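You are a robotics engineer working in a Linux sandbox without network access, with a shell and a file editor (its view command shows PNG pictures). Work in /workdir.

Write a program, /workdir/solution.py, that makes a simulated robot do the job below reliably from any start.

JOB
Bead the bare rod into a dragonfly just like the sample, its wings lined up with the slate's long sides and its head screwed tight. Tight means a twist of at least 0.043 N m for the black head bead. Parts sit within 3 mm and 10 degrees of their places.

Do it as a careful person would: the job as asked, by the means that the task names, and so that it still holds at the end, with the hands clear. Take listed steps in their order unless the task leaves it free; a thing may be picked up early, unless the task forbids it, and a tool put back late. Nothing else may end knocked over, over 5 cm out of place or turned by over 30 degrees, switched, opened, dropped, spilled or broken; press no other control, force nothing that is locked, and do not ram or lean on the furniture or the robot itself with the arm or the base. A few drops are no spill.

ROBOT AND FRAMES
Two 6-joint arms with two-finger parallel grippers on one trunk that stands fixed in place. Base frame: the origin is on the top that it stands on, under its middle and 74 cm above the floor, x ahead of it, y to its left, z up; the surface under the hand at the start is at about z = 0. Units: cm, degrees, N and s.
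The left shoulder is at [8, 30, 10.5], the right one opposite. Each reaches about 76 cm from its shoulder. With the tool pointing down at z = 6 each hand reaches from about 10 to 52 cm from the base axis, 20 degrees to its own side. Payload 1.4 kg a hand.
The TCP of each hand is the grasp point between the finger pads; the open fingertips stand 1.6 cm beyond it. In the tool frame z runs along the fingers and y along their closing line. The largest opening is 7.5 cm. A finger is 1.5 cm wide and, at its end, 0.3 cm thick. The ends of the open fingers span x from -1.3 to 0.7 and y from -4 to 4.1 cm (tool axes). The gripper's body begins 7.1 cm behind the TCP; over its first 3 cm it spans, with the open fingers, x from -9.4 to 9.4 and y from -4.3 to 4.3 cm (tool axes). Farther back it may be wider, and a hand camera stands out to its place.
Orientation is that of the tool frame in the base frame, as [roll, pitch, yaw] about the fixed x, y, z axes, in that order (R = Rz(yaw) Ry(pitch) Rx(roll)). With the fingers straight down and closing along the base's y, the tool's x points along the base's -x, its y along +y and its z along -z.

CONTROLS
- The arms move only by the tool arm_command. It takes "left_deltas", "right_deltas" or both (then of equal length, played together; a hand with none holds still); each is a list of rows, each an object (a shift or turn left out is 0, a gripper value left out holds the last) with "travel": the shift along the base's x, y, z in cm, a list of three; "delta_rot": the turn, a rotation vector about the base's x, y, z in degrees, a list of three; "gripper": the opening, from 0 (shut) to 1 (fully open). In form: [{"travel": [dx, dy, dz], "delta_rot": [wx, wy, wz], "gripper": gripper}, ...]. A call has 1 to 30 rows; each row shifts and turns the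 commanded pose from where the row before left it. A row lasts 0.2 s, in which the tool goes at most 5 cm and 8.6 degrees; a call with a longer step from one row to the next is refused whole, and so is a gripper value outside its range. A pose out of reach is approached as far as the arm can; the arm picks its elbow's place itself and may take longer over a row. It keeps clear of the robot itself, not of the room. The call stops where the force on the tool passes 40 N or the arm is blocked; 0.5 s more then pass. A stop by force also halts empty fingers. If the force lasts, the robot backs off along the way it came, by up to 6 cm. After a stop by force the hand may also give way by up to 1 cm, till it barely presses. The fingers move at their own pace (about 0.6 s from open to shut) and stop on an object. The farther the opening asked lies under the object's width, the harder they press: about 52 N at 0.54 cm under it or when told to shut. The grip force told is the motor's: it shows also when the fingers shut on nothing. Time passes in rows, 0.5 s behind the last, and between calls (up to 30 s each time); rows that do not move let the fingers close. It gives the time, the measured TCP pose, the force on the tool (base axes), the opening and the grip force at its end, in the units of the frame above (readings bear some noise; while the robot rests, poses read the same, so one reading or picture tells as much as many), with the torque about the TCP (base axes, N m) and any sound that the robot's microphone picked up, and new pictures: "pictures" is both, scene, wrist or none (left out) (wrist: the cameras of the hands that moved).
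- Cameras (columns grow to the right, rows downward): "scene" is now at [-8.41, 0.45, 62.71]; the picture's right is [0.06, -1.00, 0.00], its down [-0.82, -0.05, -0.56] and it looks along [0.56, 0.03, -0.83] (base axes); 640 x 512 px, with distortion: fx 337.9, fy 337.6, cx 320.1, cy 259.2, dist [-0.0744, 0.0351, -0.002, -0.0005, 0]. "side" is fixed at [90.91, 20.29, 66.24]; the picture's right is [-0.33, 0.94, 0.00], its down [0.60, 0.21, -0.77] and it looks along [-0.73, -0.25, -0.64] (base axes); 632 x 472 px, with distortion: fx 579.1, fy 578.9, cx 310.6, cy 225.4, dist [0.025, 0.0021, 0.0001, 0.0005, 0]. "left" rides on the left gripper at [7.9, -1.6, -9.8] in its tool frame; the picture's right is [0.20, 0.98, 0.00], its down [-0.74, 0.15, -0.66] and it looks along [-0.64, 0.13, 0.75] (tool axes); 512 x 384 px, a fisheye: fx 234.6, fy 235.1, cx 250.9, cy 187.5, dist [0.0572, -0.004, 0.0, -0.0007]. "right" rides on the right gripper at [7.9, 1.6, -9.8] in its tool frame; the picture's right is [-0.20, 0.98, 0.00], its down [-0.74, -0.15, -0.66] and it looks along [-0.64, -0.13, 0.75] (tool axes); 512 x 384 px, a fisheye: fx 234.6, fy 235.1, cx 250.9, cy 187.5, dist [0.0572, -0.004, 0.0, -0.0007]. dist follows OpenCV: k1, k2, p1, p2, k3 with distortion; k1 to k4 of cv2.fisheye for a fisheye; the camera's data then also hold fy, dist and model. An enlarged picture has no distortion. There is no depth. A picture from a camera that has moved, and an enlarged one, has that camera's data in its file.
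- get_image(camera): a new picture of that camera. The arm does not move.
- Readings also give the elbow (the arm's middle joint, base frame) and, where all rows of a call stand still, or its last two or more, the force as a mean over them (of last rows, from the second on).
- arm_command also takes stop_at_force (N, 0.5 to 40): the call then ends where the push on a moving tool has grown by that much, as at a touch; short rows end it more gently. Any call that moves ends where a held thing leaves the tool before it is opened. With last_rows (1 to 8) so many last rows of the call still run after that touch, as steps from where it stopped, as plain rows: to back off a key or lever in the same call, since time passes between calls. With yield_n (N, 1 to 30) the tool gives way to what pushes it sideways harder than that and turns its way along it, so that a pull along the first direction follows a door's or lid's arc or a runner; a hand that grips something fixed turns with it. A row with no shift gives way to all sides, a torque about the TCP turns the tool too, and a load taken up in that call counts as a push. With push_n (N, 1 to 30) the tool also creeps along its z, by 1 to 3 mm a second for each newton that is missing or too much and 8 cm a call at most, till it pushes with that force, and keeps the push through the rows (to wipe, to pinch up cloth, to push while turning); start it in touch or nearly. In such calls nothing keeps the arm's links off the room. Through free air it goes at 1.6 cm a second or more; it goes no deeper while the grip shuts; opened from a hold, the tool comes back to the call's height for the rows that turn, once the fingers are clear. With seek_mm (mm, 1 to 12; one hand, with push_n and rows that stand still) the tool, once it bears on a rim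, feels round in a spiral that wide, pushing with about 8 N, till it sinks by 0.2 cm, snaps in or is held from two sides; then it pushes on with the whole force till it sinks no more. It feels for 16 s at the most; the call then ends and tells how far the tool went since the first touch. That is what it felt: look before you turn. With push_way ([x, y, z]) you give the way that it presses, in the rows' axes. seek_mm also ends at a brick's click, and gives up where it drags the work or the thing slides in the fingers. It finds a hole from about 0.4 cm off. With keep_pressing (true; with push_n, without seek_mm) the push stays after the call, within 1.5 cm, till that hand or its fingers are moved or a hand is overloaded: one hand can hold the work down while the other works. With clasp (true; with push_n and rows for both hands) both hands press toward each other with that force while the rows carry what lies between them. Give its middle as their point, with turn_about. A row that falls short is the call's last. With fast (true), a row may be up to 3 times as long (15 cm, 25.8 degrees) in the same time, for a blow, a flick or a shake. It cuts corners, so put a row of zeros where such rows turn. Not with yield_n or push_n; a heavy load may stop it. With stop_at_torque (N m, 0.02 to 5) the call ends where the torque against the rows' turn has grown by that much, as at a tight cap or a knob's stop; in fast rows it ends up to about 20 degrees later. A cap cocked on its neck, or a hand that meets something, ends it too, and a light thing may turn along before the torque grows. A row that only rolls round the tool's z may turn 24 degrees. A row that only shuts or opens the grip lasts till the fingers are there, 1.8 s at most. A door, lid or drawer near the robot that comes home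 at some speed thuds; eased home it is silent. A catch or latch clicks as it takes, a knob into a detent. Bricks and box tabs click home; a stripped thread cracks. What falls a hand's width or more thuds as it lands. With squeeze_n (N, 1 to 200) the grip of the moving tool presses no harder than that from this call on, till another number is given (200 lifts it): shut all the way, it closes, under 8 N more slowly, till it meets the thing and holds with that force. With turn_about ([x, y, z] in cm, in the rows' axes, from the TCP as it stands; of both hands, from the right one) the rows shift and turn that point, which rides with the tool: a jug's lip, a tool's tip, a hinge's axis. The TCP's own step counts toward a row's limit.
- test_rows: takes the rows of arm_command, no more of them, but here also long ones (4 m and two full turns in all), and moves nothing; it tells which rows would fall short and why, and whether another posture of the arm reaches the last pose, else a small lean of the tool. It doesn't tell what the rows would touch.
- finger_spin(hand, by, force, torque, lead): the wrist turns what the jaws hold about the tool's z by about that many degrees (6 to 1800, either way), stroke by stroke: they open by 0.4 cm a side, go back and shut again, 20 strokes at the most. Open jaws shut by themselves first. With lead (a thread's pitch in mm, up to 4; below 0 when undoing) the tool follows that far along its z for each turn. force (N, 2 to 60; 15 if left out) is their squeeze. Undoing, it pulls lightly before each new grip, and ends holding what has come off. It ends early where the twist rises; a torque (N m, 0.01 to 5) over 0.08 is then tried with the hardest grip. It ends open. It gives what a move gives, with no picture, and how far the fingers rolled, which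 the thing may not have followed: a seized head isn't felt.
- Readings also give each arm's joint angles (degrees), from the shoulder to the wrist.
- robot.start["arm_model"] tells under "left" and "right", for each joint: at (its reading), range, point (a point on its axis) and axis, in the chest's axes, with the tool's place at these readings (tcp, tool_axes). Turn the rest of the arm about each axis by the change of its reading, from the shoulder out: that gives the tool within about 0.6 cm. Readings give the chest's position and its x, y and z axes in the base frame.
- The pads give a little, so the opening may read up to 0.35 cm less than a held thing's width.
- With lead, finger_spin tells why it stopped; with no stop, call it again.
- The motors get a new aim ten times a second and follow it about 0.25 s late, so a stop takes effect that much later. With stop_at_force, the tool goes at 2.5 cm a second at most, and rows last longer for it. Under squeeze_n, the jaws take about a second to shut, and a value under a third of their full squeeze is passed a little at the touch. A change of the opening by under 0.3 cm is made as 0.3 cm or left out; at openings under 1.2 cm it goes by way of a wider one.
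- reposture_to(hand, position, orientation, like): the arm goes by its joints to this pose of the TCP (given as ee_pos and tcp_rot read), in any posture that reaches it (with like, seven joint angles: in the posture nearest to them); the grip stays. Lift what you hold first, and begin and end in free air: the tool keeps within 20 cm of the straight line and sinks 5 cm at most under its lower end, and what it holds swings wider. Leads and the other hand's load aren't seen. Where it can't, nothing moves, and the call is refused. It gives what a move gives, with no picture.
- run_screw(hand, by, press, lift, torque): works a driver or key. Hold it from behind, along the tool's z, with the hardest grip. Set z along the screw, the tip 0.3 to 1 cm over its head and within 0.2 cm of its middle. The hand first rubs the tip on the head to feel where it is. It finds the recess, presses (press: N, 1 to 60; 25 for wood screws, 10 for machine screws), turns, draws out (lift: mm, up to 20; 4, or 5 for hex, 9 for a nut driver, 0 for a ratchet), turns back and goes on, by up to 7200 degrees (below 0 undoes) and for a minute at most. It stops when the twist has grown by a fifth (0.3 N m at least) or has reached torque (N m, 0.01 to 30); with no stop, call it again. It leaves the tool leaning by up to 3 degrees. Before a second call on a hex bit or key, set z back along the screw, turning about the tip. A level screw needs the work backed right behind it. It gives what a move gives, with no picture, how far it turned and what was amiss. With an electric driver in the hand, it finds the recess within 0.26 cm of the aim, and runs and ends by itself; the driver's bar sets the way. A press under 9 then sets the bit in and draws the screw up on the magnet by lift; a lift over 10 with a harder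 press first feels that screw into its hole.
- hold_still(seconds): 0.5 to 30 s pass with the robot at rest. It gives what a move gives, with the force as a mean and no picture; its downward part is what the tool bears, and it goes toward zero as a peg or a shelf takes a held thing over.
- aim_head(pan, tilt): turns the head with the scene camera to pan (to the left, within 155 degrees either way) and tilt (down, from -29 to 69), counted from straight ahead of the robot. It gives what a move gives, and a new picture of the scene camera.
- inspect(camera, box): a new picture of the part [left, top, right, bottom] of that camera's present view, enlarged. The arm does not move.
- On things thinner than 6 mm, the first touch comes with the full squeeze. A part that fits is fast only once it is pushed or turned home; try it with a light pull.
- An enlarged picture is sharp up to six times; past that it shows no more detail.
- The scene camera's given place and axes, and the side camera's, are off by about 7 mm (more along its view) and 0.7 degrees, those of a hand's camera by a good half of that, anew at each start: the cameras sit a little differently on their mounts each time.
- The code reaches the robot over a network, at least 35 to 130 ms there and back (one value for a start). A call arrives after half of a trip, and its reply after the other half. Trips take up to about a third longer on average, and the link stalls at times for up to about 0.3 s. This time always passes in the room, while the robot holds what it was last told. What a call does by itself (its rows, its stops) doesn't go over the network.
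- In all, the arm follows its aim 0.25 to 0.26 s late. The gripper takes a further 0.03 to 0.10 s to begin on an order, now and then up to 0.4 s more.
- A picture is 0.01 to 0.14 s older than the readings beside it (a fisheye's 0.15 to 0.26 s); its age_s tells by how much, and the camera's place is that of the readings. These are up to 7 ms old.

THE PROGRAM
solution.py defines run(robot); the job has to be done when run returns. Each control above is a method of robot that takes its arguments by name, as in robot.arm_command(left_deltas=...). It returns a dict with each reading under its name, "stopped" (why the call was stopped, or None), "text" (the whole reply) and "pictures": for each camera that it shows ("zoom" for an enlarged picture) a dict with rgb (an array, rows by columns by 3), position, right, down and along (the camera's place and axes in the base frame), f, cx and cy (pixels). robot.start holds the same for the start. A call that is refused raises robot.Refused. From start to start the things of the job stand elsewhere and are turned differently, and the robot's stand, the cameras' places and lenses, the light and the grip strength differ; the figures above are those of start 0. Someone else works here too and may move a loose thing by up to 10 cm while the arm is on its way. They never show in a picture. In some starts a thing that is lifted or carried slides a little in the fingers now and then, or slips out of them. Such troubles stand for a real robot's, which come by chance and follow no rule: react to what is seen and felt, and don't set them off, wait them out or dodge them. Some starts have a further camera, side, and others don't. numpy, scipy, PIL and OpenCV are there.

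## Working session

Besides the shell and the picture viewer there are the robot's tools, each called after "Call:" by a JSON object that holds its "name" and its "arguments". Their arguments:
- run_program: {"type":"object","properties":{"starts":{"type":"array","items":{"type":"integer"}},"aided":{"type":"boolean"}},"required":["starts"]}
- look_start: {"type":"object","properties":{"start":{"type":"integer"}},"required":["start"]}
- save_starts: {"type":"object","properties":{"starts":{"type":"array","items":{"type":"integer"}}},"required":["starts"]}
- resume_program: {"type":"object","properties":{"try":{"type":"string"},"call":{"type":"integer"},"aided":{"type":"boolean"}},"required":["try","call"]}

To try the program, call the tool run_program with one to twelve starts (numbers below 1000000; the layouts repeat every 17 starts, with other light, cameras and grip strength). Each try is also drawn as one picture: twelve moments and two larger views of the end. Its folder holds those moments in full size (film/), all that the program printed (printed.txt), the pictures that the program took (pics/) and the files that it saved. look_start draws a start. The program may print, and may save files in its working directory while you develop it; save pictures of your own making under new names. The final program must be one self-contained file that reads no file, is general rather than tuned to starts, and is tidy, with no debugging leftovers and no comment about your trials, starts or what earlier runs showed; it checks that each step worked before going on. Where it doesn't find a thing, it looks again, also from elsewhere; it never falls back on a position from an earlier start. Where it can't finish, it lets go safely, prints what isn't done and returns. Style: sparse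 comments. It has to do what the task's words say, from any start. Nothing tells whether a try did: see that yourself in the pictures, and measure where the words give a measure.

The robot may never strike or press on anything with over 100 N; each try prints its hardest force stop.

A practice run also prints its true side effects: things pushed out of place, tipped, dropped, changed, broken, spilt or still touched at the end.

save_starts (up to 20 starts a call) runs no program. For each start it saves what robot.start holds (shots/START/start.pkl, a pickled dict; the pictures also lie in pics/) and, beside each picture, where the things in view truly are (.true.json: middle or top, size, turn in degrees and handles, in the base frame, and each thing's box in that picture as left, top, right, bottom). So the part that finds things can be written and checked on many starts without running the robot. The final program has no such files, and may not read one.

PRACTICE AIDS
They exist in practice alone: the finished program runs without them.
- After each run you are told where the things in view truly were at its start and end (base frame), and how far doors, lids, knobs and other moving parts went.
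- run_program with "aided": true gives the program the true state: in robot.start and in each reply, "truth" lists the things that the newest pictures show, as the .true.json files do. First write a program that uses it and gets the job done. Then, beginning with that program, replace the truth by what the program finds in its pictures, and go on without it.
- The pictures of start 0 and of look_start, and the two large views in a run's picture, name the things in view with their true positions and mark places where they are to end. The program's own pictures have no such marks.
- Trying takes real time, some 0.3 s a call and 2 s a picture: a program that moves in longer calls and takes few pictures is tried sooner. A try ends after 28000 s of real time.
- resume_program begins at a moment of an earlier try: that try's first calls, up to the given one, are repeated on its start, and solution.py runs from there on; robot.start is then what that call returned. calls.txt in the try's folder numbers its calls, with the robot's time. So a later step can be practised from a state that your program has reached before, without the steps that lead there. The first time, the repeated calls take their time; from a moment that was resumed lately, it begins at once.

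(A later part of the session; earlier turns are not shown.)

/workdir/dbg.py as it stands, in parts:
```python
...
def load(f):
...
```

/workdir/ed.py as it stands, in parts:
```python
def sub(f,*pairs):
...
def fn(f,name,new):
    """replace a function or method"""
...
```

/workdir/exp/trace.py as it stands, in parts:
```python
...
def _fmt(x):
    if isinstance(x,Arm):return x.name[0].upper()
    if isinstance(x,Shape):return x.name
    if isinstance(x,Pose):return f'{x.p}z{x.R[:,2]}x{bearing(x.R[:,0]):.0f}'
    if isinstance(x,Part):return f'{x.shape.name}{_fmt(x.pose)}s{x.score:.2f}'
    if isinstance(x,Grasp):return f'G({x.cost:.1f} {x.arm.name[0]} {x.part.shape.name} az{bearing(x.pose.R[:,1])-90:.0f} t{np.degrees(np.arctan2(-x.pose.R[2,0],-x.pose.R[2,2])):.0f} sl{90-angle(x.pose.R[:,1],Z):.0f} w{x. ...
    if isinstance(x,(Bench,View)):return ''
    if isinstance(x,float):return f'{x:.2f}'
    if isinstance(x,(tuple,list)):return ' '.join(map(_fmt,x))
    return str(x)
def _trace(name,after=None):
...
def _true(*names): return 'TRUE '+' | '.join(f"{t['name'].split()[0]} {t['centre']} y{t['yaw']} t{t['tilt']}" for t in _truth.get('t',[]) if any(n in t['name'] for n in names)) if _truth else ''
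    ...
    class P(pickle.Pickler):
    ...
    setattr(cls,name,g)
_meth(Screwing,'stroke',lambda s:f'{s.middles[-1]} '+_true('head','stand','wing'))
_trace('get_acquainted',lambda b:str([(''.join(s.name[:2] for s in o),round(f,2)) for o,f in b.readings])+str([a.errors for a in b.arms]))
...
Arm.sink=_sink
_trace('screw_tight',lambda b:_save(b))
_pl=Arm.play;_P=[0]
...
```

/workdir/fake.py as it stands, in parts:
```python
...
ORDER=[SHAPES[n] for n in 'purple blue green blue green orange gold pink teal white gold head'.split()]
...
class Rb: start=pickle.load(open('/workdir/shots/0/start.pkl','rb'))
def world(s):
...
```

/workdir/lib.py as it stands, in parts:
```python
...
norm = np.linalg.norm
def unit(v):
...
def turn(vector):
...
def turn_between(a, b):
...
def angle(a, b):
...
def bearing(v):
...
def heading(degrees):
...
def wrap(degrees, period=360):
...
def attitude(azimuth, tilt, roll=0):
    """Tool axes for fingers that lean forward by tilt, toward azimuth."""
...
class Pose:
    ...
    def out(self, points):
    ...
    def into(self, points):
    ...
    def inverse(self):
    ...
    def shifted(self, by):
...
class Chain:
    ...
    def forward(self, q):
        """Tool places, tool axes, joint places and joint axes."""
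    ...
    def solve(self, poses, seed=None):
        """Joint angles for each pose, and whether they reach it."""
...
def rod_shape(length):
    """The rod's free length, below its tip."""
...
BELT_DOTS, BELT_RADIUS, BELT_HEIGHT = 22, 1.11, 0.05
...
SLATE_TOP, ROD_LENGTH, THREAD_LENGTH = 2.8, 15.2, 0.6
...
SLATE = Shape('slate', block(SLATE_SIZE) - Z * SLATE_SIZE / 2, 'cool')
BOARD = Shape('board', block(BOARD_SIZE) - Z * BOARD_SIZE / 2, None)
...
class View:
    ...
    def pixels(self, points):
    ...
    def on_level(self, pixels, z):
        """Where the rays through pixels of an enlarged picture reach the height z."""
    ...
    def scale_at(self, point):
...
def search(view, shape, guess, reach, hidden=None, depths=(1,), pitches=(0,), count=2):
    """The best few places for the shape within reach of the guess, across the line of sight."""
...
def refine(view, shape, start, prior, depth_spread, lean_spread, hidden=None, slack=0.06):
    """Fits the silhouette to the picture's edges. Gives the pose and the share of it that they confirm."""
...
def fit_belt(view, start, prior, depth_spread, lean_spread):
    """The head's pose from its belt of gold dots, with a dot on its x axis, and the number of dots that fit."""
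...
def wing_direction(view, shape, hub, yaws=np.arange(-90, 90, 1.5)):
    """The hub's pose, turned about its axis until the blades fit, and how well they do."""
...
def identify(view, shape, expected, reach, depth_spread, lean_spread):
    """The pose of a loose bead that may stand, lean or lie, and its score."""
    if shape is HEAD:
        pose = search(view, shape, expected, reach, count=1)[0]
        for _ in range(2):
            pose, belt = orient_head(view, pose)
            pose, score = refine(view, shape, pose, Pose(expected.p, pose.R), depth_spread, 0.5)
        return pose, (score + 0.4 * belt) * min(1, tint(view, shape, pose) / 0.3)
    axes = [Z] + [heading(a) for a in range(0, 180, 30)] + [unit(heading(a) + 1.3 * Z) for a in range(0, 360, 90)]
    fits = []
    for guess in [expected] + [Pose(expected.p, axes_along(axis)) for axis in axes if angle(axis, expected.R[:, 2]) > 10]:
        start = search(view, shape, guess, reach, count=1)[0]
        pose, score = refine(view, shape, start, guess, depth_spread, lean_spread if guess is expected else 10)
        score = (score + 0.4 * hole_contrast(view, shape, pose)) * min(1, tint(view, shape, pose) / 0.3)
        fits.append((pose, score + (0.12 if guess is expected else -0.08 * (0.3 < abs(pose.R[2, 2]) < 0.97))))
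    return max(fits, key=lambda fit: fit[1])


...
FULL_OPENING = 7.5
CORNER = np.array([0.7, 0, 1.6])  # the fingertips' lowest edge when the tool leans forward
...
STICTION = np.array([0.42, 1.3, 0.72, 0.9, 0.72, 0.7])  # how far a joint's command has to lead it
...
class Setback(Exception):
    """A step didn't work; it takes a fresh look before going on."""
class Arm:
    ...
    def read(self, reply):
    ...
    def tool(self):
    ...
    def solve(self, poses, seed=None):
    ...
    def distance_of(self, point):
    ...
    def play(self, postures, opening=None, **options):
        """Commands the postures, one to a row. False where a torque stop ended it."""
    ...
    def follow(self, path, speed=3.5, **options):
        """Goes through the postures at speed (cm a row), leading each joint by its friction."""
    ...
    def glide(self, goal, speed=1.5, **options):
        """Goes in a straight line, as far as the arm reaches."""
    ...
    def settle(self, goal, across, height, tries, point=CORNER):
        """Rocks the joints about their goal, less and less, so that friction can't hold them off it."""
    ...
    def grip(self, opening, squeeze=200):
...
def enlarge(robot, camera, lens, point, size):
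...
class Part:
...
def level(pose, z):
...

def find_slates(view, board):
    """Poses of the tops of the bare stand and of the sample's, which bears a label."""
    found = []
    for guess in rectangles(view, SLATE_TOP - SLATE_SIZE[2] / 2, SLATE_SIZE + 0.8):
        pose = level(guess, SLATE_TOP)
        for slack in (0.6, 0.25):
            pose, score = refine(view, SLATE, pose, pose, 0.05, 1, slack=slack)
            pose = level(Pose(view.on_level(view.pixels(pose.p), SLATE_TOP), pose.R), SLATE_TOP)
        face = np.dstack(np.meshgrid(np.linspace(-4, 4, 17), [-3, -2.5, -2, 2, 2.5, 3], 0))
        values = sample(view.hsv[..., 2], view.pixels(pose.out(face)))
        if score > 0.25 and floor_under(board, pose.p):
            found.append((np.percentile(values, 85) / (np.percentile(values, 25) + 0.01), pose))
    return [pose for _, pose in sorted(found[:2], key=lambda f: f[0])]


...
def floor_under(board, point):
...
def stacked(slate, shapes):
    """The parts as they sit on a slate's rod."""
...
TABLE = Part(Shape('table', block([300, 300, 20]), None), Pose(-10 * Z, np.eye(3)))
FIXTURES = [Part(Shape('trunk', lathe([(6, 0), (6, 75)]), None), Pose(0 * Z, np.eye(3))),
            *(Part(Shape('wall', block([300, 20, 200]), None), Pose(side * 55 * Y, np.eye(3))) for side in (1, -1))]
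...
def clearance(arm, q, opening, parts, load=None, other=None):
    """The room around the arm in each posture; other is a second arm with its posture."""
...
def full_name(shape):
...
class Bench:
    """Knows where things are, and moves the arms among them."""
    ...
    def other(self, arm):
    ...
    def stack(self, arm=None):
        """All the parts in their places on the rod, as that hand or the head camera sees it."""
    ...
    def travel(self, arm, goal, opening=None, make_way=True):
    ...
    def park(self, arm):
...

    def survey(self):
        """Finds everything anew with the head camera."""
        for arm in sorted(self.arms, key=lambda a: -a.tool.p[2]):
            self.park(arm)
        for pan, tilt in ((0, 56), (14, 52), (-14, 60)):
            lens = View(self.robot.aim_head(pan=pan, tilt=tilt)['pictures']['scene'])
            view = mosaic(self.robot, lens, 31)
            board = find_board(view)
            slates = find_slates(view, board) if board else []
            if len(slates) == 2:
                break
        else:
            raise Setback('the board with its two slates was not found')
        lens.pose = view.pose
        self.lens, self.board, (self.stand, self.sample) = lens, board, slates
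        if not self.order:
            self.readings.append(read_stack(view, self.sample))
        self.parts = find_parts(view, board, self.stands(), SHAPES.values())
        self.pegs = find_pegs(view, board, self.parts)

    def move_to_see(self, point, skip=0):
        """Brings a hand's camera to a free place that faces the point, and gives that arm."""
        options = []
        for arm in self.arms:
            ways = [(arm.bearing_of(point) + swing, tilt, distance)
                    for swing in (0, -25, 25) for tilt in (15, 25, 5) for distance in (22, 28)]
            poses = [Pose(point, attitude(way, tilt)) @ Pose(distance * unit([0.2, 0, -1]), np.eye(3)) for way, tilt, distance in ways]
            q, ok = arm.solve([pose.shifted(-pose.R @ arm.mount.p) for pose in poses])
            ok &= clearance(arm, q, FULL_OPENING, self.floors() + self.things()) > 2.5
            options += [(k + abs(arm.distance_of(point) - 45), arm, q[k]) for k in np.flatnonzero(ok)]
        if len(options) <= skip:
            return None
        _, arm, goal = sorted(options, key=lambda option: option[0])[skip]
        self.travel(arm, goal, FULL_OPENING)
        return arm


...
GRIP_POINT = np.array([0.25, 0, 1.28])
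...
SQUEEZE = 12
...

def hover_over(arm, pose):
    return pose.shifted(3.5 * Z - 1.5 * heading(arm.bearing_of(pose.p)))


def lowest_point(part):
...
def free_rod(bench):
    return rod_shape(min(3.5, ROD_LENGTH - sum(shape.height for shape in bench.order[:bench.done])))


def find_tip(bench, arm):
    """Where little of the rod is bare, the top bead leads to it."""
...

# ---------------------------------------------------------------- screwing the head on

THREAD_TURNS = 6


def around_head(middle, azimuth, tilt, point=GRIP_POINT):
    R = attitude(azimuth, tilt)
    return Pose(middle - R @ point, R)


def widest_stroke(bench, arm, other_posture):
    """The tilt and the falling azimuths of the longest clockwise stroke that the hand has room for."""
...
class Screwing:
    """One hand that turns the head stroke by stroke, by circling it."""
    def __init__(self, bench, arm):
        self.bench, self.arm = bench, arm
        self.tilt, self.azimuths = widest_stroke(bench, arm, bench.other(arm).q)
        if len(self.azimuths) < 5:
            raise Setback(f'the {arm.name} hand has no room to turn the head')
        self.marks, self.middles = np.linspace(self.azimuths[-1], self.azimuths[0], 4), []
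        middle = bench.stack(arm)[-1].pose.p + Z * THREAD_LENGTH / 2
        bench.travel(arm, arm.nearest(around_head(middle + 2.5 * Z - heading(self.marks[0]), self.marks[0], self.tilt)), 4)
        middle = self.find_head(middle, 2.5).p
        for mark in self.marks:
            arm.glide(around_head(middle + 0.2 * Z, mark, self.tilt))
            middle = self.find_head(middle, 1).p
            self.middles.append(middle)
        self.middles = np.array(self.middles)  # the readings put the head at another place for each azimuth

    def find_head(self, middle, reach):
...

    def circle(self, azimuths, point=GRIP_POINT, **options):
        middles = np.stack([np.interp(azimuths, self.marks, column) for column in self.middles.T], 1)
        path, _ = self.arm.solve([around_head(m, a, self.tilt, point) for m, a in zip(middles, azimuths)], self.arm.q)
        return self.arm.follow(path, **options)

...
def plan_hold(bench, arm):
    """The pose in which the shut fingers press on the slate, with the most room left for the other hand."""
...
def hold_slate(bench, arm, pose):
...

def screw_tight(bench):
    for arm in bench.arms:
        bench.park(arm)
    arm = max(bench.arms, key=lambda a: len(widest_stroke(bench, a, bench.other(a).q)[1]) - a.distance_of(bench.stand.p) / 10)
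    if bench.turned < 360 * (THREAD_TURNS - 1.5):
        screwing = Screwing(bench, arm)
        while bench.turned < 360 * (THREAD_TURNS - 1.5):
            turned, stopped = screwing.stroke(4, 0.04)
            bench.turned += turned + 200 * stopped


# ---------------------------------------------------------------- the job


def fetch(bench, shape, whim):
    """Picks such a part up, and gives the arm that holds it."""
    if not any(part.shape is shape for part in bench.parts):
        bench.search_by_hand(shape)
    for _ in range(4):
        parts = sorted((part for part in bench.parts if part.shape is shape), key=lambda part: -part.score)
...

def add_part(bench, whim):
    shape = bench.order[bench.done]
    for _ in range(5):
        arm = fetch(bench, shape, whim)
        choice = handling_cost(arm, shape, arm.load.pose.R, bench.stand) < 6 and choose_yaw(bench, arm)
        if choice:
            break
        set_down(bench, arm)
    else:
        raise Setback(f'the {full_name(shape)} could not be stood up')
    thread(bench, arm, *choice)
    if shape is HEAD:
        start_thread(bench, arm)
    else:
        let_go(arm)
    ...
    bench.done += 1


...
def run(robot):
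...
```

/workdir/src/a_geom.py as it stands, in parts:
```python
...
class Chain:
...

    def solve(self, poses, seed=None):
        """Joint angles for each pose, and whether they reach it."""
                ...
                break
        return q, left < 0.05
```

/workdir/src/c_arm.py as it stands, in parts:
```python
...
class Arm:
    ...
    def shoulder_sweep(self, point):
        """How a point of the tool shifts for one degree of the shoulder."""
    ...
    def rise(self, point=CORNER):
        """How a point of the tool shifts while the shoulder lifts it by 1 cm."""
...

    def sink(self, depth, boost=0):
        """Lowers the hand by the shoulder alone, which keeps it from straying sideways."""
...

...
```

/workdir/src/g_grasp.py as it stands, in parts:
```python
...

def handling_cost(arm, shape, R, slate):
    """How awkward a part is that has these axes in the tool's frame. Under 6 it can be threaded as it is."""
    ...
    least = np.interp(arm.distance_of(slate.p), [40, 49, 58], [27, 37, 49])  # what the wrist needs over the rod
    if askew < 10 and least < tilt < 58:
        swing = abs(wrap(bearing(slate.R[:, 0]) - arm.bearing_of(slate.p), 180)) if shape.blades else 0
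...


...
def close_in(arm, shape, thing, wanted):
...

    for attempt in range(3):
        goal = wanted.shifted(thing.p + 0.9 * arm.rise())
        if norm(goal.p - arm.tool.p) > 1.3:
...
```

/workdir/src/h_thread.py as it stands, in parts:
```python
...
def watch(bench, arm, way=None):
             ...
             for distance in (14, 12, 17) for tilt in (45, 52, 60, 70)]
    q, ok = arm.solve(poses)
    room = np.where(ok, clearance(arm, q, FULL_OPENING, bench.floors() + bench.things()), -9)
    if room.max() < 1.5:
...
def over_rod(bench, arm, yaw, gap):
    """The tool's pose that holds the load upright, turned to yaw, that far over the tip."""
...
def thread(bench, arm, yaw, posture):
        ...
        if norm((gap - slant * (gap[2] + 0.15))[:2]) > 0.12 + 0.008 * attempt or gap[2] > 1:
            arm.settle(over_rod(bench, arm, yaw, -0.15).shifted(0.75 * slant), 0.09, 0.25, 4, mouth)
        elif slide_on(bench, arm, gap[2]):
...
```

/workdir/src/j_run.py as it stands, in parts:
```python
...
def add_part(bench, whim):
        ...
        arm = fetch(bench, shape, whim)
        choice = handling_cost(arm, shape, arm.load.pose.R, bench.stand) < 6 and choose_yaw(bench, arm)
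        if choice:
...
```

View /workdir/v/m.png

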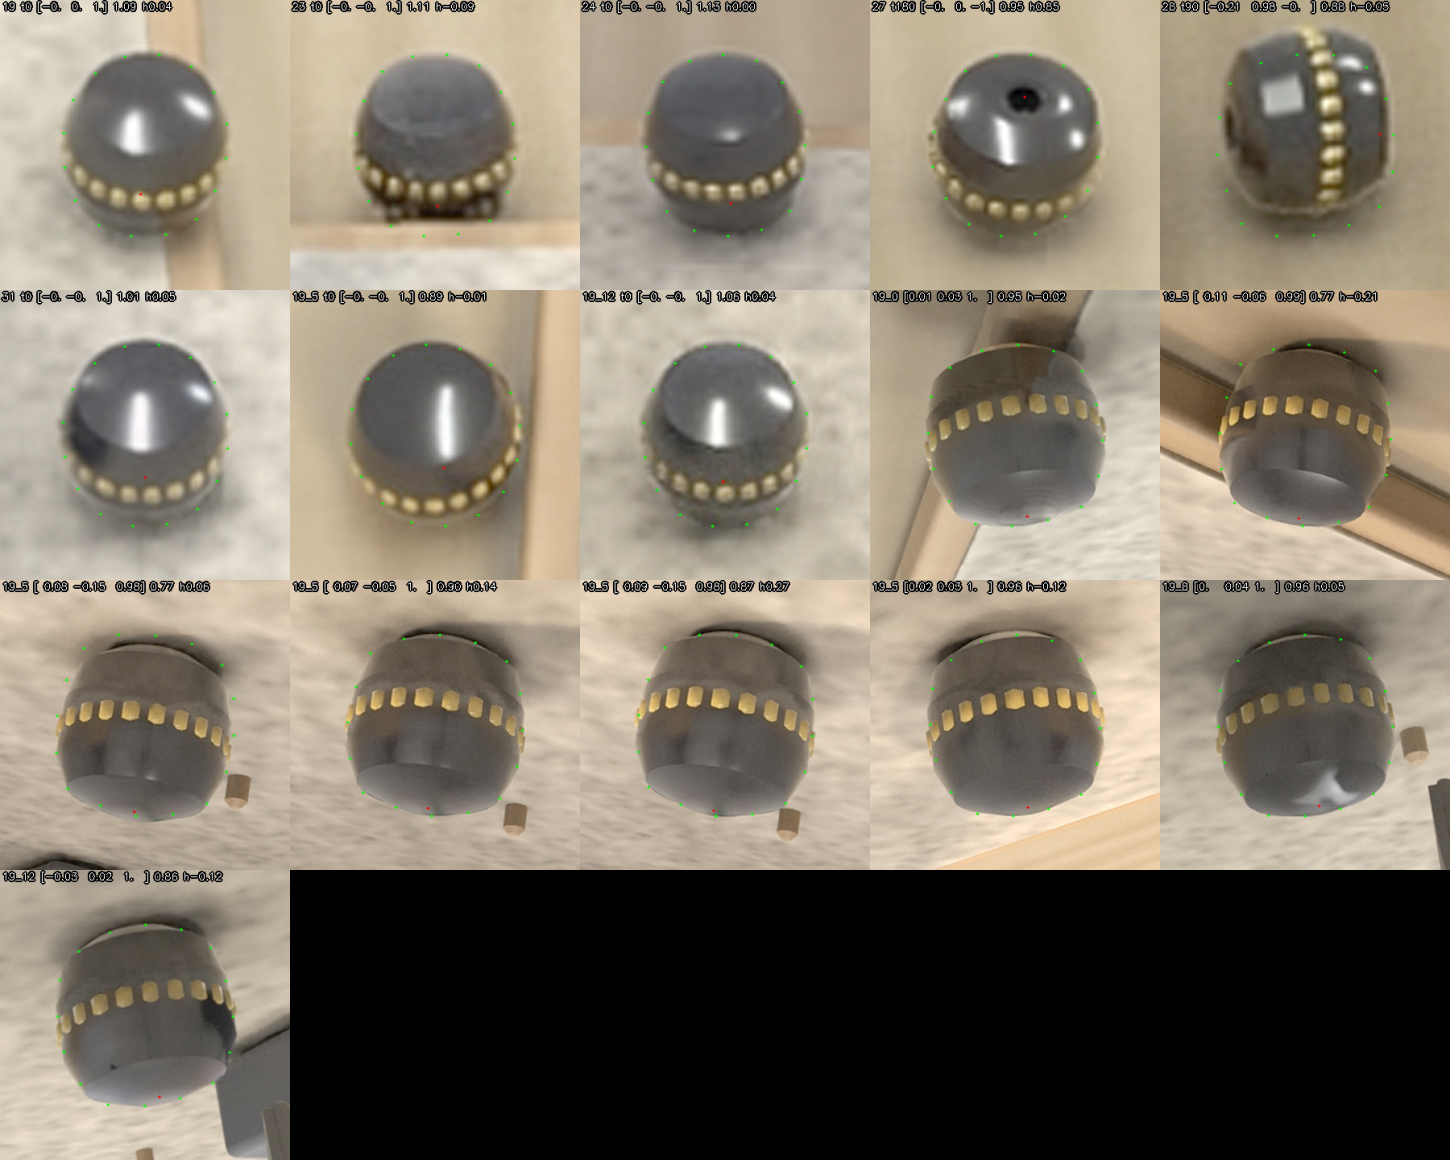

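```bash
cd /workdir; python - <<'E'
from ed import *
sub('src/b_vision.py','''        return pose, (score + 0.4 * belt)''','''        if view.scale_at(pose.p) > 40:
            pose, _ = fit_belt(view, pose, pose, depth_spread, 4)
        return pose, (score + 0.4 * belt)''')
f='src/i_finish.py'
sub(f,"# ---------------------------------------------------------------- screwing the head on\n\nTHREAD_TURNS = 6\n",'''# ---------------------------------------------------------------- lining the wings up

COMB_RADIUS = 3.3


def wing_errors(bench):
    """For each pair of wings on the rod, its angle to the slate's long sides."""
    view, errors = bench.look_at_stand(), {}
    for part in bench.stack()[:bench.done]:
        if part.shape.blades:
            pose, fit = wing_direction(view, part.shape, part.pose, np.arange(-90, 90.))
            if fit < 0.2:
                raise Setback(f'the {full_name(part.shape)} are not to be seen on the rod')
            errors[part.shape] = bearing(bench.stand.R.T @ pose.R[:, 0])
    return errors


def astride(hub, azimuth, tilt, back=0):
    """The tool's pose with its fingers on both sides of the near blade."""
    height = hub.shape.blades[0].points[:, 2].mean() - 0.2
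    return aimed(hub.pose.p - (COMB_RADIUS + back) * heading(azimuth) + Z * (height + 0.3 * back), azimuth, tilt, CORNER)


def comb(bench, shape, error, bias):
    """Leads the near blade round between the open fingers, and closes them until it has no play."""
    hub, plans = next(part for part in bench.stack() if part.shape is shape), []
    things = [part for part in bench.things() if norm((part.pose.p - hub.pose.p)[:2]) > 1]
    for arm in bench.arms:
        for line in bearing(hub.pose.R[:, 0]) + bias + np.array([0, 180]):
            for tilt in (55, 62):
                azimuths = line + np.linspace(error - np.clip(error, -15, 15), 0, 8)
                q, ok = arm.solve([astride(hub, azimuths[0], tilt, 4.5), *(astride(hub, a, tilt) for a in azimuths)])
                room = min(3, clearance(arm, q, FULL_OPENING, things).min()) if ok.all() else -9
                plans.append((room + min(arm.slack(q).min(), 40) / 100, arm, tilt, azimuths, q[0]))
    room, arm, tilt, azimuths, posture = max(plans, key=lambda plan: plan[0])
    if room < 1:
        raise Setback(f'the {full_name(shape)} are out of reach')
    bench.travel(arm, posture, FULL_OPENING)
    for back in (4.5, 0):
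        if not find_tip(bench, arm):
            raise Setback('the rod is not where it was')
        if back:
            arm.follow(arm.solve([astride(hub, a, tilt).shifted(arm.rod_offset) for a in azimuths], arm.q)[0], 1)
    arm.settle(astride(hub, azimuths[-1], tilt).shifted(arm.rod_offset), 0.08, 0.3, 3)
    for opening in (3, 1.5, 0.45, 3):
        arm.grip(opening, 4)
    arm.glide(astride(hub, azimuths[-1], tilt, 6).shifted(arm.rod_offset), 1)


def line_up_wings(bench):
    biases = {}
    for attempt in range(8):
        errors = wing_errors(bench)
        astray = [shape for shape in errors if abs(errors[shape]) > 4.5 + 0.4 * attempt]
        if not astray:
            return
        shape = astray[0]
        biases[shape] = np.clip(biases[shape] - 0.6 * errors[shape], -8, 8) if shape in biases else 0
        comb(bench, shape, errors[shape], biases[shape])
    raise Setback('the wings could not be lined up')


# ---------------------------------------------------------------- screwing the head on

THREAD_TURNS = 6
''',"def around_head(middle, azimuth, tilt, point=GRIP_POINT):\n    R = attitude(azimuth, tilt)\n    return Pose(middle - R @ point, R)\n\n\n","")
s=open(f).read().replace('around_head(','aimed(');open(f,'w').write(s)
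sub('src/g_grasp.py','def hover_over(','''def aimed(place, azimuth, tilt, point=GRIP_POINT):
    """The tool's pose that has its point at that place."""
    R = attitude(azimuth, tilt)
    return Pose(place - R @ point, R)


def hover_over(''')
fn(f,'stroke','''
    def stroke(self, squeeze, span=100, **options):
        """Turns the fingers with the head by up to span, and brings them back. Gives how far they turned."""
        arm = self.arm
        miss = arm.tool.into(self.middles[-1]) - GRIP_POINT
        self.lead = np.clip(self.lead - 0.6 * miss, -0.5, 0.5)
        if np.any(np.abs(miss) > [0.25, 0.15, 0.25]):
            arm.settle(aimed(self.middles[-1], self.azimuths[0], self.tilt), 0.17, 0.2, 2, GRIP_POINT)
        point, start = arm.tool.into(self.middles[-1]) * [1, 0, 1], bearing(arm.tool.R[:, 2])
        arm.grip(0, squeeze)
        if arm.width < 1.5:
            raise Setback('the fingers missed the head')
        self.circle(self.azimuths[1:span // 5 + 1], point, **options)
        turned = wrap(start - bearing(arm.tool.R[:, 2]))
        self.twist = arm.torque[2]
        arm.grip(3.6, SQUEEZE)
        self.circle(np.linspace(self.azimuths[0] - turned, self.azimuths[0], 12)[1:], GRIP_POINT + self.lead)
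        head, phase = self.find_head(self.middles[-1], 1), self.phase
        self.middles += head.p - self.middles[-1]
        self.phase = bearing(head.R[:, 0])
        return turned, wrap(self.phase - phase, 360 / BELT_DOTS)
''')
sub(f,'''            middle = self.find_head(middle, 1).p
            self.middles.append(middle)
''','''            head = self.find_head(middle, 1)
            middle = head.p
            self.middles.append(middle)
        self.phase, self.lead = bearing(head.R[:, 0]), np.zeros(3)
''','''path, _ = self.arm.solve([aimed(m, a, self.tilt, point) for m, a in zip(middles, azimuths)], self.arm.q)''',
'''points = np.linspace(point, point + lead, len(azimuths))
        path, _ = self.arm.solve([aimed(m, a, self.tilt, p) for m, a, p in zip(middles, azimuths, points)], self.arm.q)''',
"def circle(self, azimuths, point=GRIP_POINT, **options)","def circle(self, azimuths, point, lead=0, **options)","GRIP_POINT + self.lead)","GRIP_POINT, self.lead)")
fn(f,'screw_tight','''
def screw_tight(bench):
    bench.look_at_stand()
    (merit, pose), holder = max(((plan_hold(bench, arm), arm) for arm in bench.arms),
                                key=lambda plan: plan[0][0] + plan[1].distance_of(bench.stand.p) / 20)
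    if pose is None:
        raise Setback('no hand has room to hold the slate')
    hold_slate(bench, holder, pose)
    screwing = Screwing(bench, bench.other(holder))
    still = 0
    while bench.turned < 360 * (THREAD_TURNS + 2) and still < 3:
        turned, slip = screwing.stroke(3, 90)
        bench.turned += turned
        still = (still + 1) * (abs(slip) < 1.5)
    for squeeze in (4, 4, 6, 6, 8, 8, 12, 16, 24, 36, 50):
        screwing.stroke(squeeze, 40)
    for arm in bench.arms:
        arm.glide(hover_over(arm, arm.tool))
''')
sub('src/f_bench.py','''    def move_to_see(''','''    def look_at_stand(self):
        """An enlarged picture of the stand, whose pose is found anew in it."""
        self.park_both()
        middle = self.stand.p + Z * ROD_LENGTH / 2
        view = enlarge(self.robot, 'scene', self.lens, middle, np.array([25, 21]) * self.lens.scale_at(middle))
        pose, score = fit_slate(view, search(view, SLATE, self.stand, 2, count=1)[0])
        if score < 0.25:
            raise Setback('the stand is not where it was')
        self.stand = pose
        return view

    def move_to_see(''','''        for arm in sorted(self.arms, key=lambda a: -a.tool.p[2]):
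            self.park(arm)
''','''        self.park_both()
''','''    def survey(self):''','''    def park_both(self):
        for arm in sorted(self.arms, key=lambda a: -a.tool.p[2]):
            self.park(arm)

    def survey(self):''')
sub('src/d_survey.py','''        pose = level(guess, SLATE_TOP)
        for slack in (0.6, 0.25):
            pose, score = refine(view, SLATE, pose, pose, 0.05, 1, slack=slack)
            pose = level(Pose(view.on_level(view.pixels(pose.p), SLATE_TOP), pose.R), SLATE_TOP)
''','''        pose, score = fit_slate(view, level(guess, SLATE_TOP))
''','def find_slates(','''def fit_slate(view, pose):
    for slack in (0.6, 0.6, 0.25):
        pose, score = refine(view, SLATE, pose, pose, 0.05, (1, 1, 5), slack=slack)
        pose = level(Pose(view.on_level(view.pixels(pose.p), SLATE_TOP), pose.R), SLATE_TOP)
    return pose, score


def find_slates(''')
sub('src/h_thread.py',"rod_shape(min(3.5, ROD_LENGTH - sum(shape.height for shape in bench.order[:bench.done])))","rod_shape(np.clip(ROD_LENGTH - sum(shape.height for shape in bench.order[:bench.done]), THREAD_LENGTH, 3.5))")
sub('src/j_run.py','''        add_part(bench, whim)
        whim = 0
    screw_tight(bench)
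''','''        if bench.done and bench.order[bench.done - 1].blades:
            line_up_wings(bench)
        add_part(bench, whim)
        whim = 0
    screw_tight(bench)
    line_up_wings(bench)
''')
sub('exp/trace.py',"f'{s.middles[-1]} '+","f'{s.middles[-1]} tw{s.twist:.2f} f{s.bench.other(s.arm).force} '+",
"_trace('screw_tight'","_trace('comb');_trace('hold_slate',lambda b,a,p:f'{b.stand.into(a.tool.out(CORNER))} {a.force}');_trace('wing_errors',lambda b:_fmt(b.stand)+_true('wing','stand'))\n_trace('screw_tight'",
"    if isinstance(x,float)","    if isinstance(x,dict):return _fmt(list(x.items()))\n    if isinstance(x,float)")
E
python build.py; cat > sim.py <<'E'
"""kinematic smoke test: python sim.py layouts..."""
import lib,sys,time,traceback
from fake import *
class V:
    def __init__(s,pose):s.pose=pose
class Robot:
    class Refused(Exception):pass
    def __init__(s,n):
        s.start=Rb.start;s.board,s.stand,s.sample,s.loose=world(n);s.A={k:Arm(Rb,k) for k in('left','right')};s.t=0;s.on=[];s.hits={};s.picks=0
        for a in s.A.values():a.cmd=a.told;a.held=None;a.g=7.5
    def arm_command(s,**k):
        name='left' if 'left_deltas' in k else 'right';a=s.A[name];rows=k[name+'_deltas'];assert 0<len(rows)<=30;s.t+=.2*len(rows)+.6;P=[]
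        for r in rows:
            assert norm(r['travel'])<=5 and norm(r['delta_rot'])<=8.6,r
            a.cmd=Pose(a.cmd.p+r['travel'],turn(r['delta_rot'])@a.cmd.R);P.append(a.cmd);a.g=r.get('gripper',a.g/7.5)*7.5
        q,ok=a.chain.solve(P,a.aim);a.aim=q[-1];Q=[]
        for x in q:a.q=np.clip(a.q,x-STICTION*.95,x+STICTION*.95);Q.append(a.q)
        t=a.chain.pose(a.q)
        if a.held:a.held.pose=t@a.rel
        fixed=FIXTURES+stacked(s.sample,ORDER)+[Part(SLATE,s.sample),TABLE,Part(BOARD,s.board)]+[p for p in s.loose if norm(p.pose.p-t.out(GRIP_POINT))>1 and p is not a.held]
        c=clearance(a,np.array(Q),a.width,fixed).min()
        if c<-.15:s.hits[round(s.t)]=(round(float(c),1),min(fixed,key=lambda p:clearance(a,np.array(Q),a.width,[p]).min()).shape.name)
        if a.g<.1 and not a.held:
            c=[p for p in s.loose+s.on if norm(p.pose.p-t.out(GRIP_POINT))<1]
            a.width=2*c[-1].shape.radius if c else 0
            if c and c[-1] in s.loose:a.held=c[-1];a.rel=t.inverse()@c[-1].pose;a.rel.p[1]=0;s.picks+=1
        elif a.g>.1:
            a.width=a.g;p,a.held=a.held,None
            if p and p.pose.p[2]>10:
                s.loose.remove(p);s.on.append(p);p.pose=Pose(stacked(s.stand,[x.shape for x in s.on])[-1].pose.p,turn(Z*(bearing(p.pose.R[:,0])+12)))
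            elif p:
                ax=p.pose.R[:,2];e=min((Z,-Z,unit(ax*[1,1,0])),key=lambda e:angle(e,ax));p.pose=p.pose.turned(turn_between(ax,e),p.pose.p)
                p.pose=p.pose.shifted(Z*(floor_under(s.board,p.pose.p)-lowest_point(p)))
            if a.g<.6:
                for p in s.on:p.pose.R=s.stand.R
        return {name+'_ee_pos':t.p,name+'_tcp_rot':Rotation.from_matrix(t.R).as_euler('xyz',degrees=True),name+'_joint angles':np.insert(a.q,2,0),name+'_width':a.width,name+'_wrist_force':0*Z,name+'_wrist_torque':0*Z,'stopped':None,'text':'' if ok.all() or norm(a.chain.forward(q)[0]-[p.p for p in P],axis=1).max()<2 else 'out of reach'}
def locate(view,shape,guess,*a):
    if shape.name=='rod':return Pose(W.stand.p+Z*ROD_LENGTH,np.eye(3)),.4
    if shape is SLATE:return guess,.1
    p=min((p for p in W.loose+W.on if p.shape.name==shape.name),key=lambda p:norm(p.pose.p-guess.p),default=None)
    return (Pose(p.pose.p,p.pose.R),.9) if p and norm(p.pose.p-guess.p)<3 else (guess,0)
def survey(b):
    b.park_both();b.board,b.stand,b.sample=W.board,W.stand,W.sample;b.readings=[(ORDER,1)];b.parts=[Part(p.shape,p.pose) for p in W.loose]
lib.locate=lib.identify=locate;lib.read_stack=lambda *a:(ORDER,1);lib.wing_direction=lambda v,s,h,*a:locate(v,s,h)
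Arm.calibrate=Arm.learn=lambda *a,**k:True;Arm.look=lambda a,*k:V(a.tool@a.mount);Bench.survey=survey;Bench.look_at_stand=lambda b:b.park_both()
if __name__=='__main__':
  for n in map(int,sys.argv[1:]):
    W=Robot(n);t0=time.time()
    try:lib.run(W)
    except Exception:traceback.print_exc(limit=-3)
    print('layout',n,'on',len(W.on),'picks',W.picks,f'sim {W.t:.0f} cpu {time.time()-t0:.0f}',list(W.hits.items())[:6],flush=True)
E
export OMP_NUM_THREADS=1; (timeout 550 python sim.py 0 2 4 8 10 12 14 16 > /tmp/a.txt 2>&1 & timeout 550 python sim.py 1 3 5 7 9 11 13 15 > /tmp/b.txt 2>&1; wait); cat /tmp/a.txt /tmp/b.txt | cut -c1-250 | head -60
```

```text
layout 0 on 12 picks 13 sim 758 cpu 27 [(350, (-0.2, 'trunk')), (421, (-0.2, 'board')), (422, (-0.6, 'board')), (424, (-0.6, 'board')), (425, (-0.7, 'board')), (426, (-0.8, 'table'))]
Traceback (most recent call last):
  File "/workdir/lib.py", line 1930, in run
    bench.park(arm)
    ~~~~~~~~~~^^^^^
  File "/workdir/lib.py", line 1153, in park
    self.travel(arm, goal, make_way=False)
    ~~~~~~~~~~~^^^^^^^^^^^^^^^^^^^^^^^^^^^
  File "/workdir/lib.py", line 1144, in travel
    raise Setback(f'the {arm.name} arm has no free way')
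lib.Setback: the left arm has no free way
Setback: the left arm was held up: out of reach.
Setback: the left arm has no free way.
Setback: the left arm has no free way.
Setback: the left arm has no free way.
layout 2 on 6 picks 6 sim 318 cpu 31 [(270, (-0.8, 'table')), (274, (-3.9, 'table')), (278, (-4.3, 'table')), (283, (-4.3, 'table')), (285, (-3.8, 'table')), (291, (-14.0, 'table'))]
layout 4 on 12 picks 13 sim 688 cpu 28 [(107, (-0.2, 'board')), (108, (-0.7, 'board')), (110, (-0.7, 'board')), (111, (-0.7, 'board')), (113, (-0.9, 'table')), (114, (-0.8, 'board'))]
Setback: the pink wings are out of reach.
Setback: the pink wings are out of reach.
Setback: the pink wings are out of reach.
Setback: the pink wings are out of reach.
layout 8 on 8 picks 8 sim 391 cpu 18 []
layout 10 on 12 picks 17 sim 904 cpu 34 [(127, (-0.3, 'board')), (129, (-0.7, 'board')), (130, (-0.9, 'board')), (131, (-1.1, 'board')), (133, (-1.3, 'board')), (134, (-1.2, 'board'))]
layout 12 on 12 picks 12 sim 653 cpu 31 []
layout 14 on 12 picks 13 sim 768 cpu 40 [(119, (-1.2, 'table')), (122, (-0.7, 'board')), (423, (-0.2, 'board')), (424, (-0.6, 'board')), (426, (-0.6, 'board')), (427, (-0.7, 'board'))]
Setback: the pink wings are out of reach.
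Setback: the pink wings are out of reach.
Setback: the pink wings are out of reach.
Setback: the pink wings are out of reach.
layout 16 on 8 picks 8 sim 321 cpu 17 []
layout 1 on 12 picks 12 sim 655 cpu 27 [(141, (-0.7, 'board')), (143, (-0.6, 'board')), (414, (-1.7, 'table')), (416, (-1.1, 'table'))]
Setback: the pink wings are out of reach.
Setback: the pink wings are out of reach.
Setback: the pink wings are out of reach.
Setback: the pink wings are out of reach.
layout 3 on 8 picks 9 sim 410 cpu 16 [(320, (-0.3, 'board')), (321, (-0.7, 'board')), (323, (-0.5, 'board')), (324, (-0.5, 'board'))]
Setback: the pink wings are out of reach.
Setback: the pink wings are out of reach.
Setback: the pink wings are out of reach.
Setback: the pink wings are out of reach.
layout 5 on 8 picks 8 sim 418 cpu 16 []
layout 7 on 12 picks 14 sim 805 cpu 37 [(271, (-0.2, 'board')), (272, (-0.6, 'board')), (273, (-0.6, 'board')), (275, (-0.7, 'board')), (276, (-0.8, 'table')), (278, (-0.7, 'board'))]
Setback: the pink wings are out of reach.
Setback: the pink wings are out of reach.
Setback: the pink wings are out of reach.
Setback: the pink wings are out of reach.
layout 9 on 8 picks 8 sim 400 cpu 17 []
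Setback: the green bead could not be stood up.
Setback: the green bead could not be stood up.
Setback: the green bead could not be stood up.
Setback: the green bead could not be stood up.
layout 11 on 2 picks 22 sim 725 cpu 52 [(111, (-0.5, 'board')), (113, (-0.6, 'board')), (114, (-0.6, 'board')), (115, (-0.8, 'board')), (117, (-0.8, 'board')), (118, (-0.8, 'board'))]
Setback: the pink wings are out of reach.
Setback: the pink wings are out of reach.
Setback: the pink wings are out of reach.
Setback: the pink wings are out of reach.
layout 13 on 8 picks 9 sim 395 cpu 20 [(86, (-0.2, 'board')), (87, (-0.7, 'board')), (89, (-0.7, 'board')), (90, (-0.8, 'board')), (92, (-1.0, 'board')), (93, (-1.0, 'board'))]
Setback: the pink wings are out of reach.
Setback: the pink wings are out of reach.
Setback: the pink wings are out of reach.
```

```bash
cd /workdir; cat > sim2.py <<'E'
import sim
from sim import *
n,t0,t1=map(int,sys.argv[1:4]);W=sim.W=Robot(n);f=W.arm_command
def g(**k):
    r=f(**k);name='left' if 'left_deltas' in k else 'right';a=W.A[name];me=sys._getframe(1).f_locals['self']
    if W.t>t1:sys.exit()
    if W.t>t0:print(f'{W.t:.0f}',name[0],'/'.join(sys._getframe(i).f_code.co_name for i in(4,3,2)),a.chain.pose(a.q).out(CORNER),a.q.round(1),f'tilt{angle(a.chain.pose(a.q).R[:,2],-Z):.0f}',(sys._getframe(1).f_locals['part'][-1]-a.aim).round(1),r['text'])
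    return r
W.arm_command=g;lib.run(W)
E
python sim2.py 4 92 113
```

```text
93 r sink_to/sink/play [23.01 -8.44  1.3 ] [ 48.3 -19.4 148.1  14.4  82.4  -9.1] tilt38 [-0.   0.   0.  -0.1 -0.  -0. ] 
94 r pick/grip/play [23.01 -8.44  1.3 ] [ 48.3 -19.4 148.1  14.4  82.4  -9.1] tilt38 [-0.   0.   0.  -0.1 -0.  -0. ] 
96 r glide/follow/play [23.01 -8.44  2.85] [ 48.3 -21.2 145.4  18.9  82.4  -9.1] tilt38 [-0.   0.   0.  -0.1 -0.  -0. ] 
98 r glide/follow/play [22.05 -9.6   6.38] [ 48.2 -27.8 140.7  30.2  82.4  -9.1] tilt38 [-0. -0.  0. -0. -0. -0.] 
101 r travel/follow/play [15.91 -0.25  4.29] [ 71.6 -15.  139.2  15.9  90.    0.1] tilt40 [-0. -0.  0. -0. -0. -0.] 
103 r glide/follow/play [15.9  -0.3   1.95] [ 71.6 -12.5 143.1   9.5  90.    0.1] tilt40 [ 0.  0. -0. -0.  0.  0.] 
104 r touch_down/sink/play [15.86 -0.42  1.53] [ 71.6 -11.7 143.1   9.5  90.    0.1] tilt39 [ 0.  0.  0. -0.  0.  0.] 
106 r touch_down/sink/play [15.82 -0.54  1.12] [ 71.6 -10.9 143.1   9.5  90.    0.1] tilt38 [ 0.  0.  0. -0.  0.  0.] 
107 r touch_down/sink/play [15.77 -0.68  0.7 ] [ 71.6 -10.1 143.1   9.5  90.    0.1] tilt37 [ 0.  0. -0. -0.  0.  0.] 
108 r touch_down/sink/play [15.73 -0.81  0.28] [ 71.6  -9.2 143.1   9.5  90.    0.1] tilt37 [ 0.  0. -0. -0.  0.  0.] 
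110 r touch_down/sink/play [15.68 -0.96 -0.14] [ 71.6  -8.4 143.1   9.5  90.    0.1] tilt36 [ 0.  0. -0. -0.  0.  0.] 
111 r touch_down/sink/play [15.63 -1.11 -0.55] [ 71.6  -7.6 143.1   9.5  90.    0.1] tilt35 [ 0.  0. -0. -0.  0.  0.] 
113 r touch_down/sink/play [15.58 -1.26 -0.97] [ 71.6  -6.7 143.1   9.5  90.    0.1] tilt34 [ 0.  0. -0. -0.  0.  0.] 
```

```bash
cd /workdir; python - <<'E'
from ed import *
sub('src/a_geom.py',"def solve(self, poses, seed=None):","def solve(self, poses, seed=None, tolerance=0.05):","left < 0.05","left < tolerance")
sub('src/c_arm.py','''    def sink(self''','''    def raised(self, pose, height, point=CORNER):
        """The pose from which the shoulder alone lowers the point by that height into the given one."""
        _, _, joints, axes = self.chain.forward(self.q)
        return pose.turned(turn(axes[0, 1] * height / self.shoulder_sweep(point)[2]), joints[0, 1])

    def sink(self''')
sub('src/g_grasp.py',"wanted.shifted(thing.p + 0.9 * arm.rise())","arm.raised(wanted.shifted(thing.p), 0.9)",
"def handling_cost(arm, shape, R, slate):","def handling_cost(arm, shape, R, slate, grace=0):","if askew < 10 and least < tilt < 58:","if askew < 10 + grace and least - grace < tilt < 58 + grace:")
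sub('src/h_thread.py',"over_rod(bench, arm, yaw, -0.15).shifted(0.75 * slant)","arm.raised(over_rod(bench, arm, yaw, -0.15), 0.75, mouth)",
"    q, ok = arm.solve(poses)\n    (low","    q, ok = arm.chain.solve(poses, tolerance=0.6)\n    (low")
sub('src/j_run.py',"arm.load.pose.R, bench.stand) < 6","arm.load.pose.R, bench.stand, 5) < 7")
sub('sim.py',"if __name__","lib.touch_down=lambda a,d:a.sink(.6)\nif __name__")
E
python build.py; python sim2.py 2 258 280; echo; python sim2.py 11 95 150 | grep -E "grip"; python sim2.py 16 300 325
```

```text
259 r travel/follow/play [37.4   5.42 21.16] [50.6 21.4 61.2 58.5 98.6 10.6] tilt40 [ 0.  -0.   0.1 -0.   0.   0. ] 
261 r glide/follow/play [37.35  5.36 19.42] [50.6 19.6 67.9 53.5 98.6 10.6] tilt40 [ 0.   0.1 -0.  -0.   0.   0. ] 
265 r thread/settle/play [37.27  5.27 18.74] [50.6 17.8 72.3 50.1 98.5 10.6] tilt41 [ 0. -0.  0. -0.  0.  0.] 
267 r slide_on/sink/play [37.43  5.46 17.3 ] [50.6 19.7 72.3 50.1 98.5 10.6] tilt39 [ 0. -0.  0. -0.  0.  0.] 
268 r let_go/grip/play [37.43  5.46 17.3 ] [50.6 19.7 72.3 50.1 98.5 10.6] tilt39 [ 0. -0.  0. -0.  0.  0.] 
270 r glide/follow/play [37.43  5.46 20.76] [50.6 22.5 60.1 59.5 98.5 10.6] tilt39 [ 0. -0.  0. -0.  0.  0.] 
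274 r travel/follow/play [ 22.72 -33.13  22.83] [-11.6 -51.4 115.1  66.3  88.7  -1.1] tilt50 [ 0. -0.  0. -0.  0.  0.] 
279 l travel/follow/play [69.93  4.85  4.1 ] [ 23.2  64.   37.   28.  107.2  43.6] tilt53 [ 0.   0.1 -0.2  0.1  0.   0. ] 

104 r pick/grip/play [ 41.83 -13.51   0.27] [ 11.8  23.4 105.1  41.2  47.  -75.2] tilt44 [ 0.  0.  0. -0. -0. -0.] 
118 r let_go/grip/play [19.91 -0.17  1.59] [ 65.  -13.4 150.9  -6.6  90.    0. ] tilt49 [-0.   0.1  0.  -0.   0.  -0. ] 
127 r pick/grip/play [19.9 -0.2  1.3] [ 65.  -13.2 151.8  -8.2  90.    0. ] tilt50 [-0.  0.  0. -0.  0. -0.] 
139 r let_go/grip/play [17.9  -0.23  1.47] [ 68.2 -15.5 152.4  -6.   90.    0. ] tilt49 [ 0.  0.  0. -0.  0. -0.] 
148 r pick/grip/play [17.9  -0.23  1.3 ] [ 68.2 -15.4 153.3  -7.5  90.    0. ] tilt50 [ 0. -0.  0. -0.  0. -0.] 
Setback: the pink wings are out of reach.
301 l travel/follow/play [27.46 10.9  18.87] [ 50.9 -24.5 113.4  50.1 110.5  22. ] tilt45 [ 0.  -0.   0.  -0.1  0.  -0. ] 
304 l travel/follow/play [22.7  33.15 22.82] [-11.9 -51.4 115.1  66.4  88.6  -1.2] tilt50 [ 0.2 -0.   0.  -0.   0.2  0.2] 
308 r travel/follow/play [28.71 -1.09 18.88] [ 58.   -8.  102.2  43.7 107.5  18.4] tilt45 [ 0.1 -0.   0.   0.   0.1  0.1] 
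312 r travel/follow/play [ 22.72 -33.16  22.83] [-11.9 -51.3 115.   66.4  88.5  -1.3] tilt50 [ 0.3 -0.   0.  -0.   0.2  0.2] 
Setback: the pink wings are out of reach.
315 l travel/follow/play [27.48 10.91 18.89] [ 50.8 -24.5 113.5  50.  110.5  22. ] tilt45 [ 0.1 -0.   0.  -0.   0.   0. ] 
318 l travel/follow/play [22.71 33.15 22.83] [-11.9 -51.4 115.1  66.4  88.5  -1.2] tilt50 [ 0.3 -0.   0.  -0.   0.2  0.2] 
322 r travel/follow/play [28.71 -1.11 18.89] [ 58.   -8.1 102.2  43.7 107.6  18.4] tilt45 [ 0. -0.  0. -0.  0.  0.] 
```

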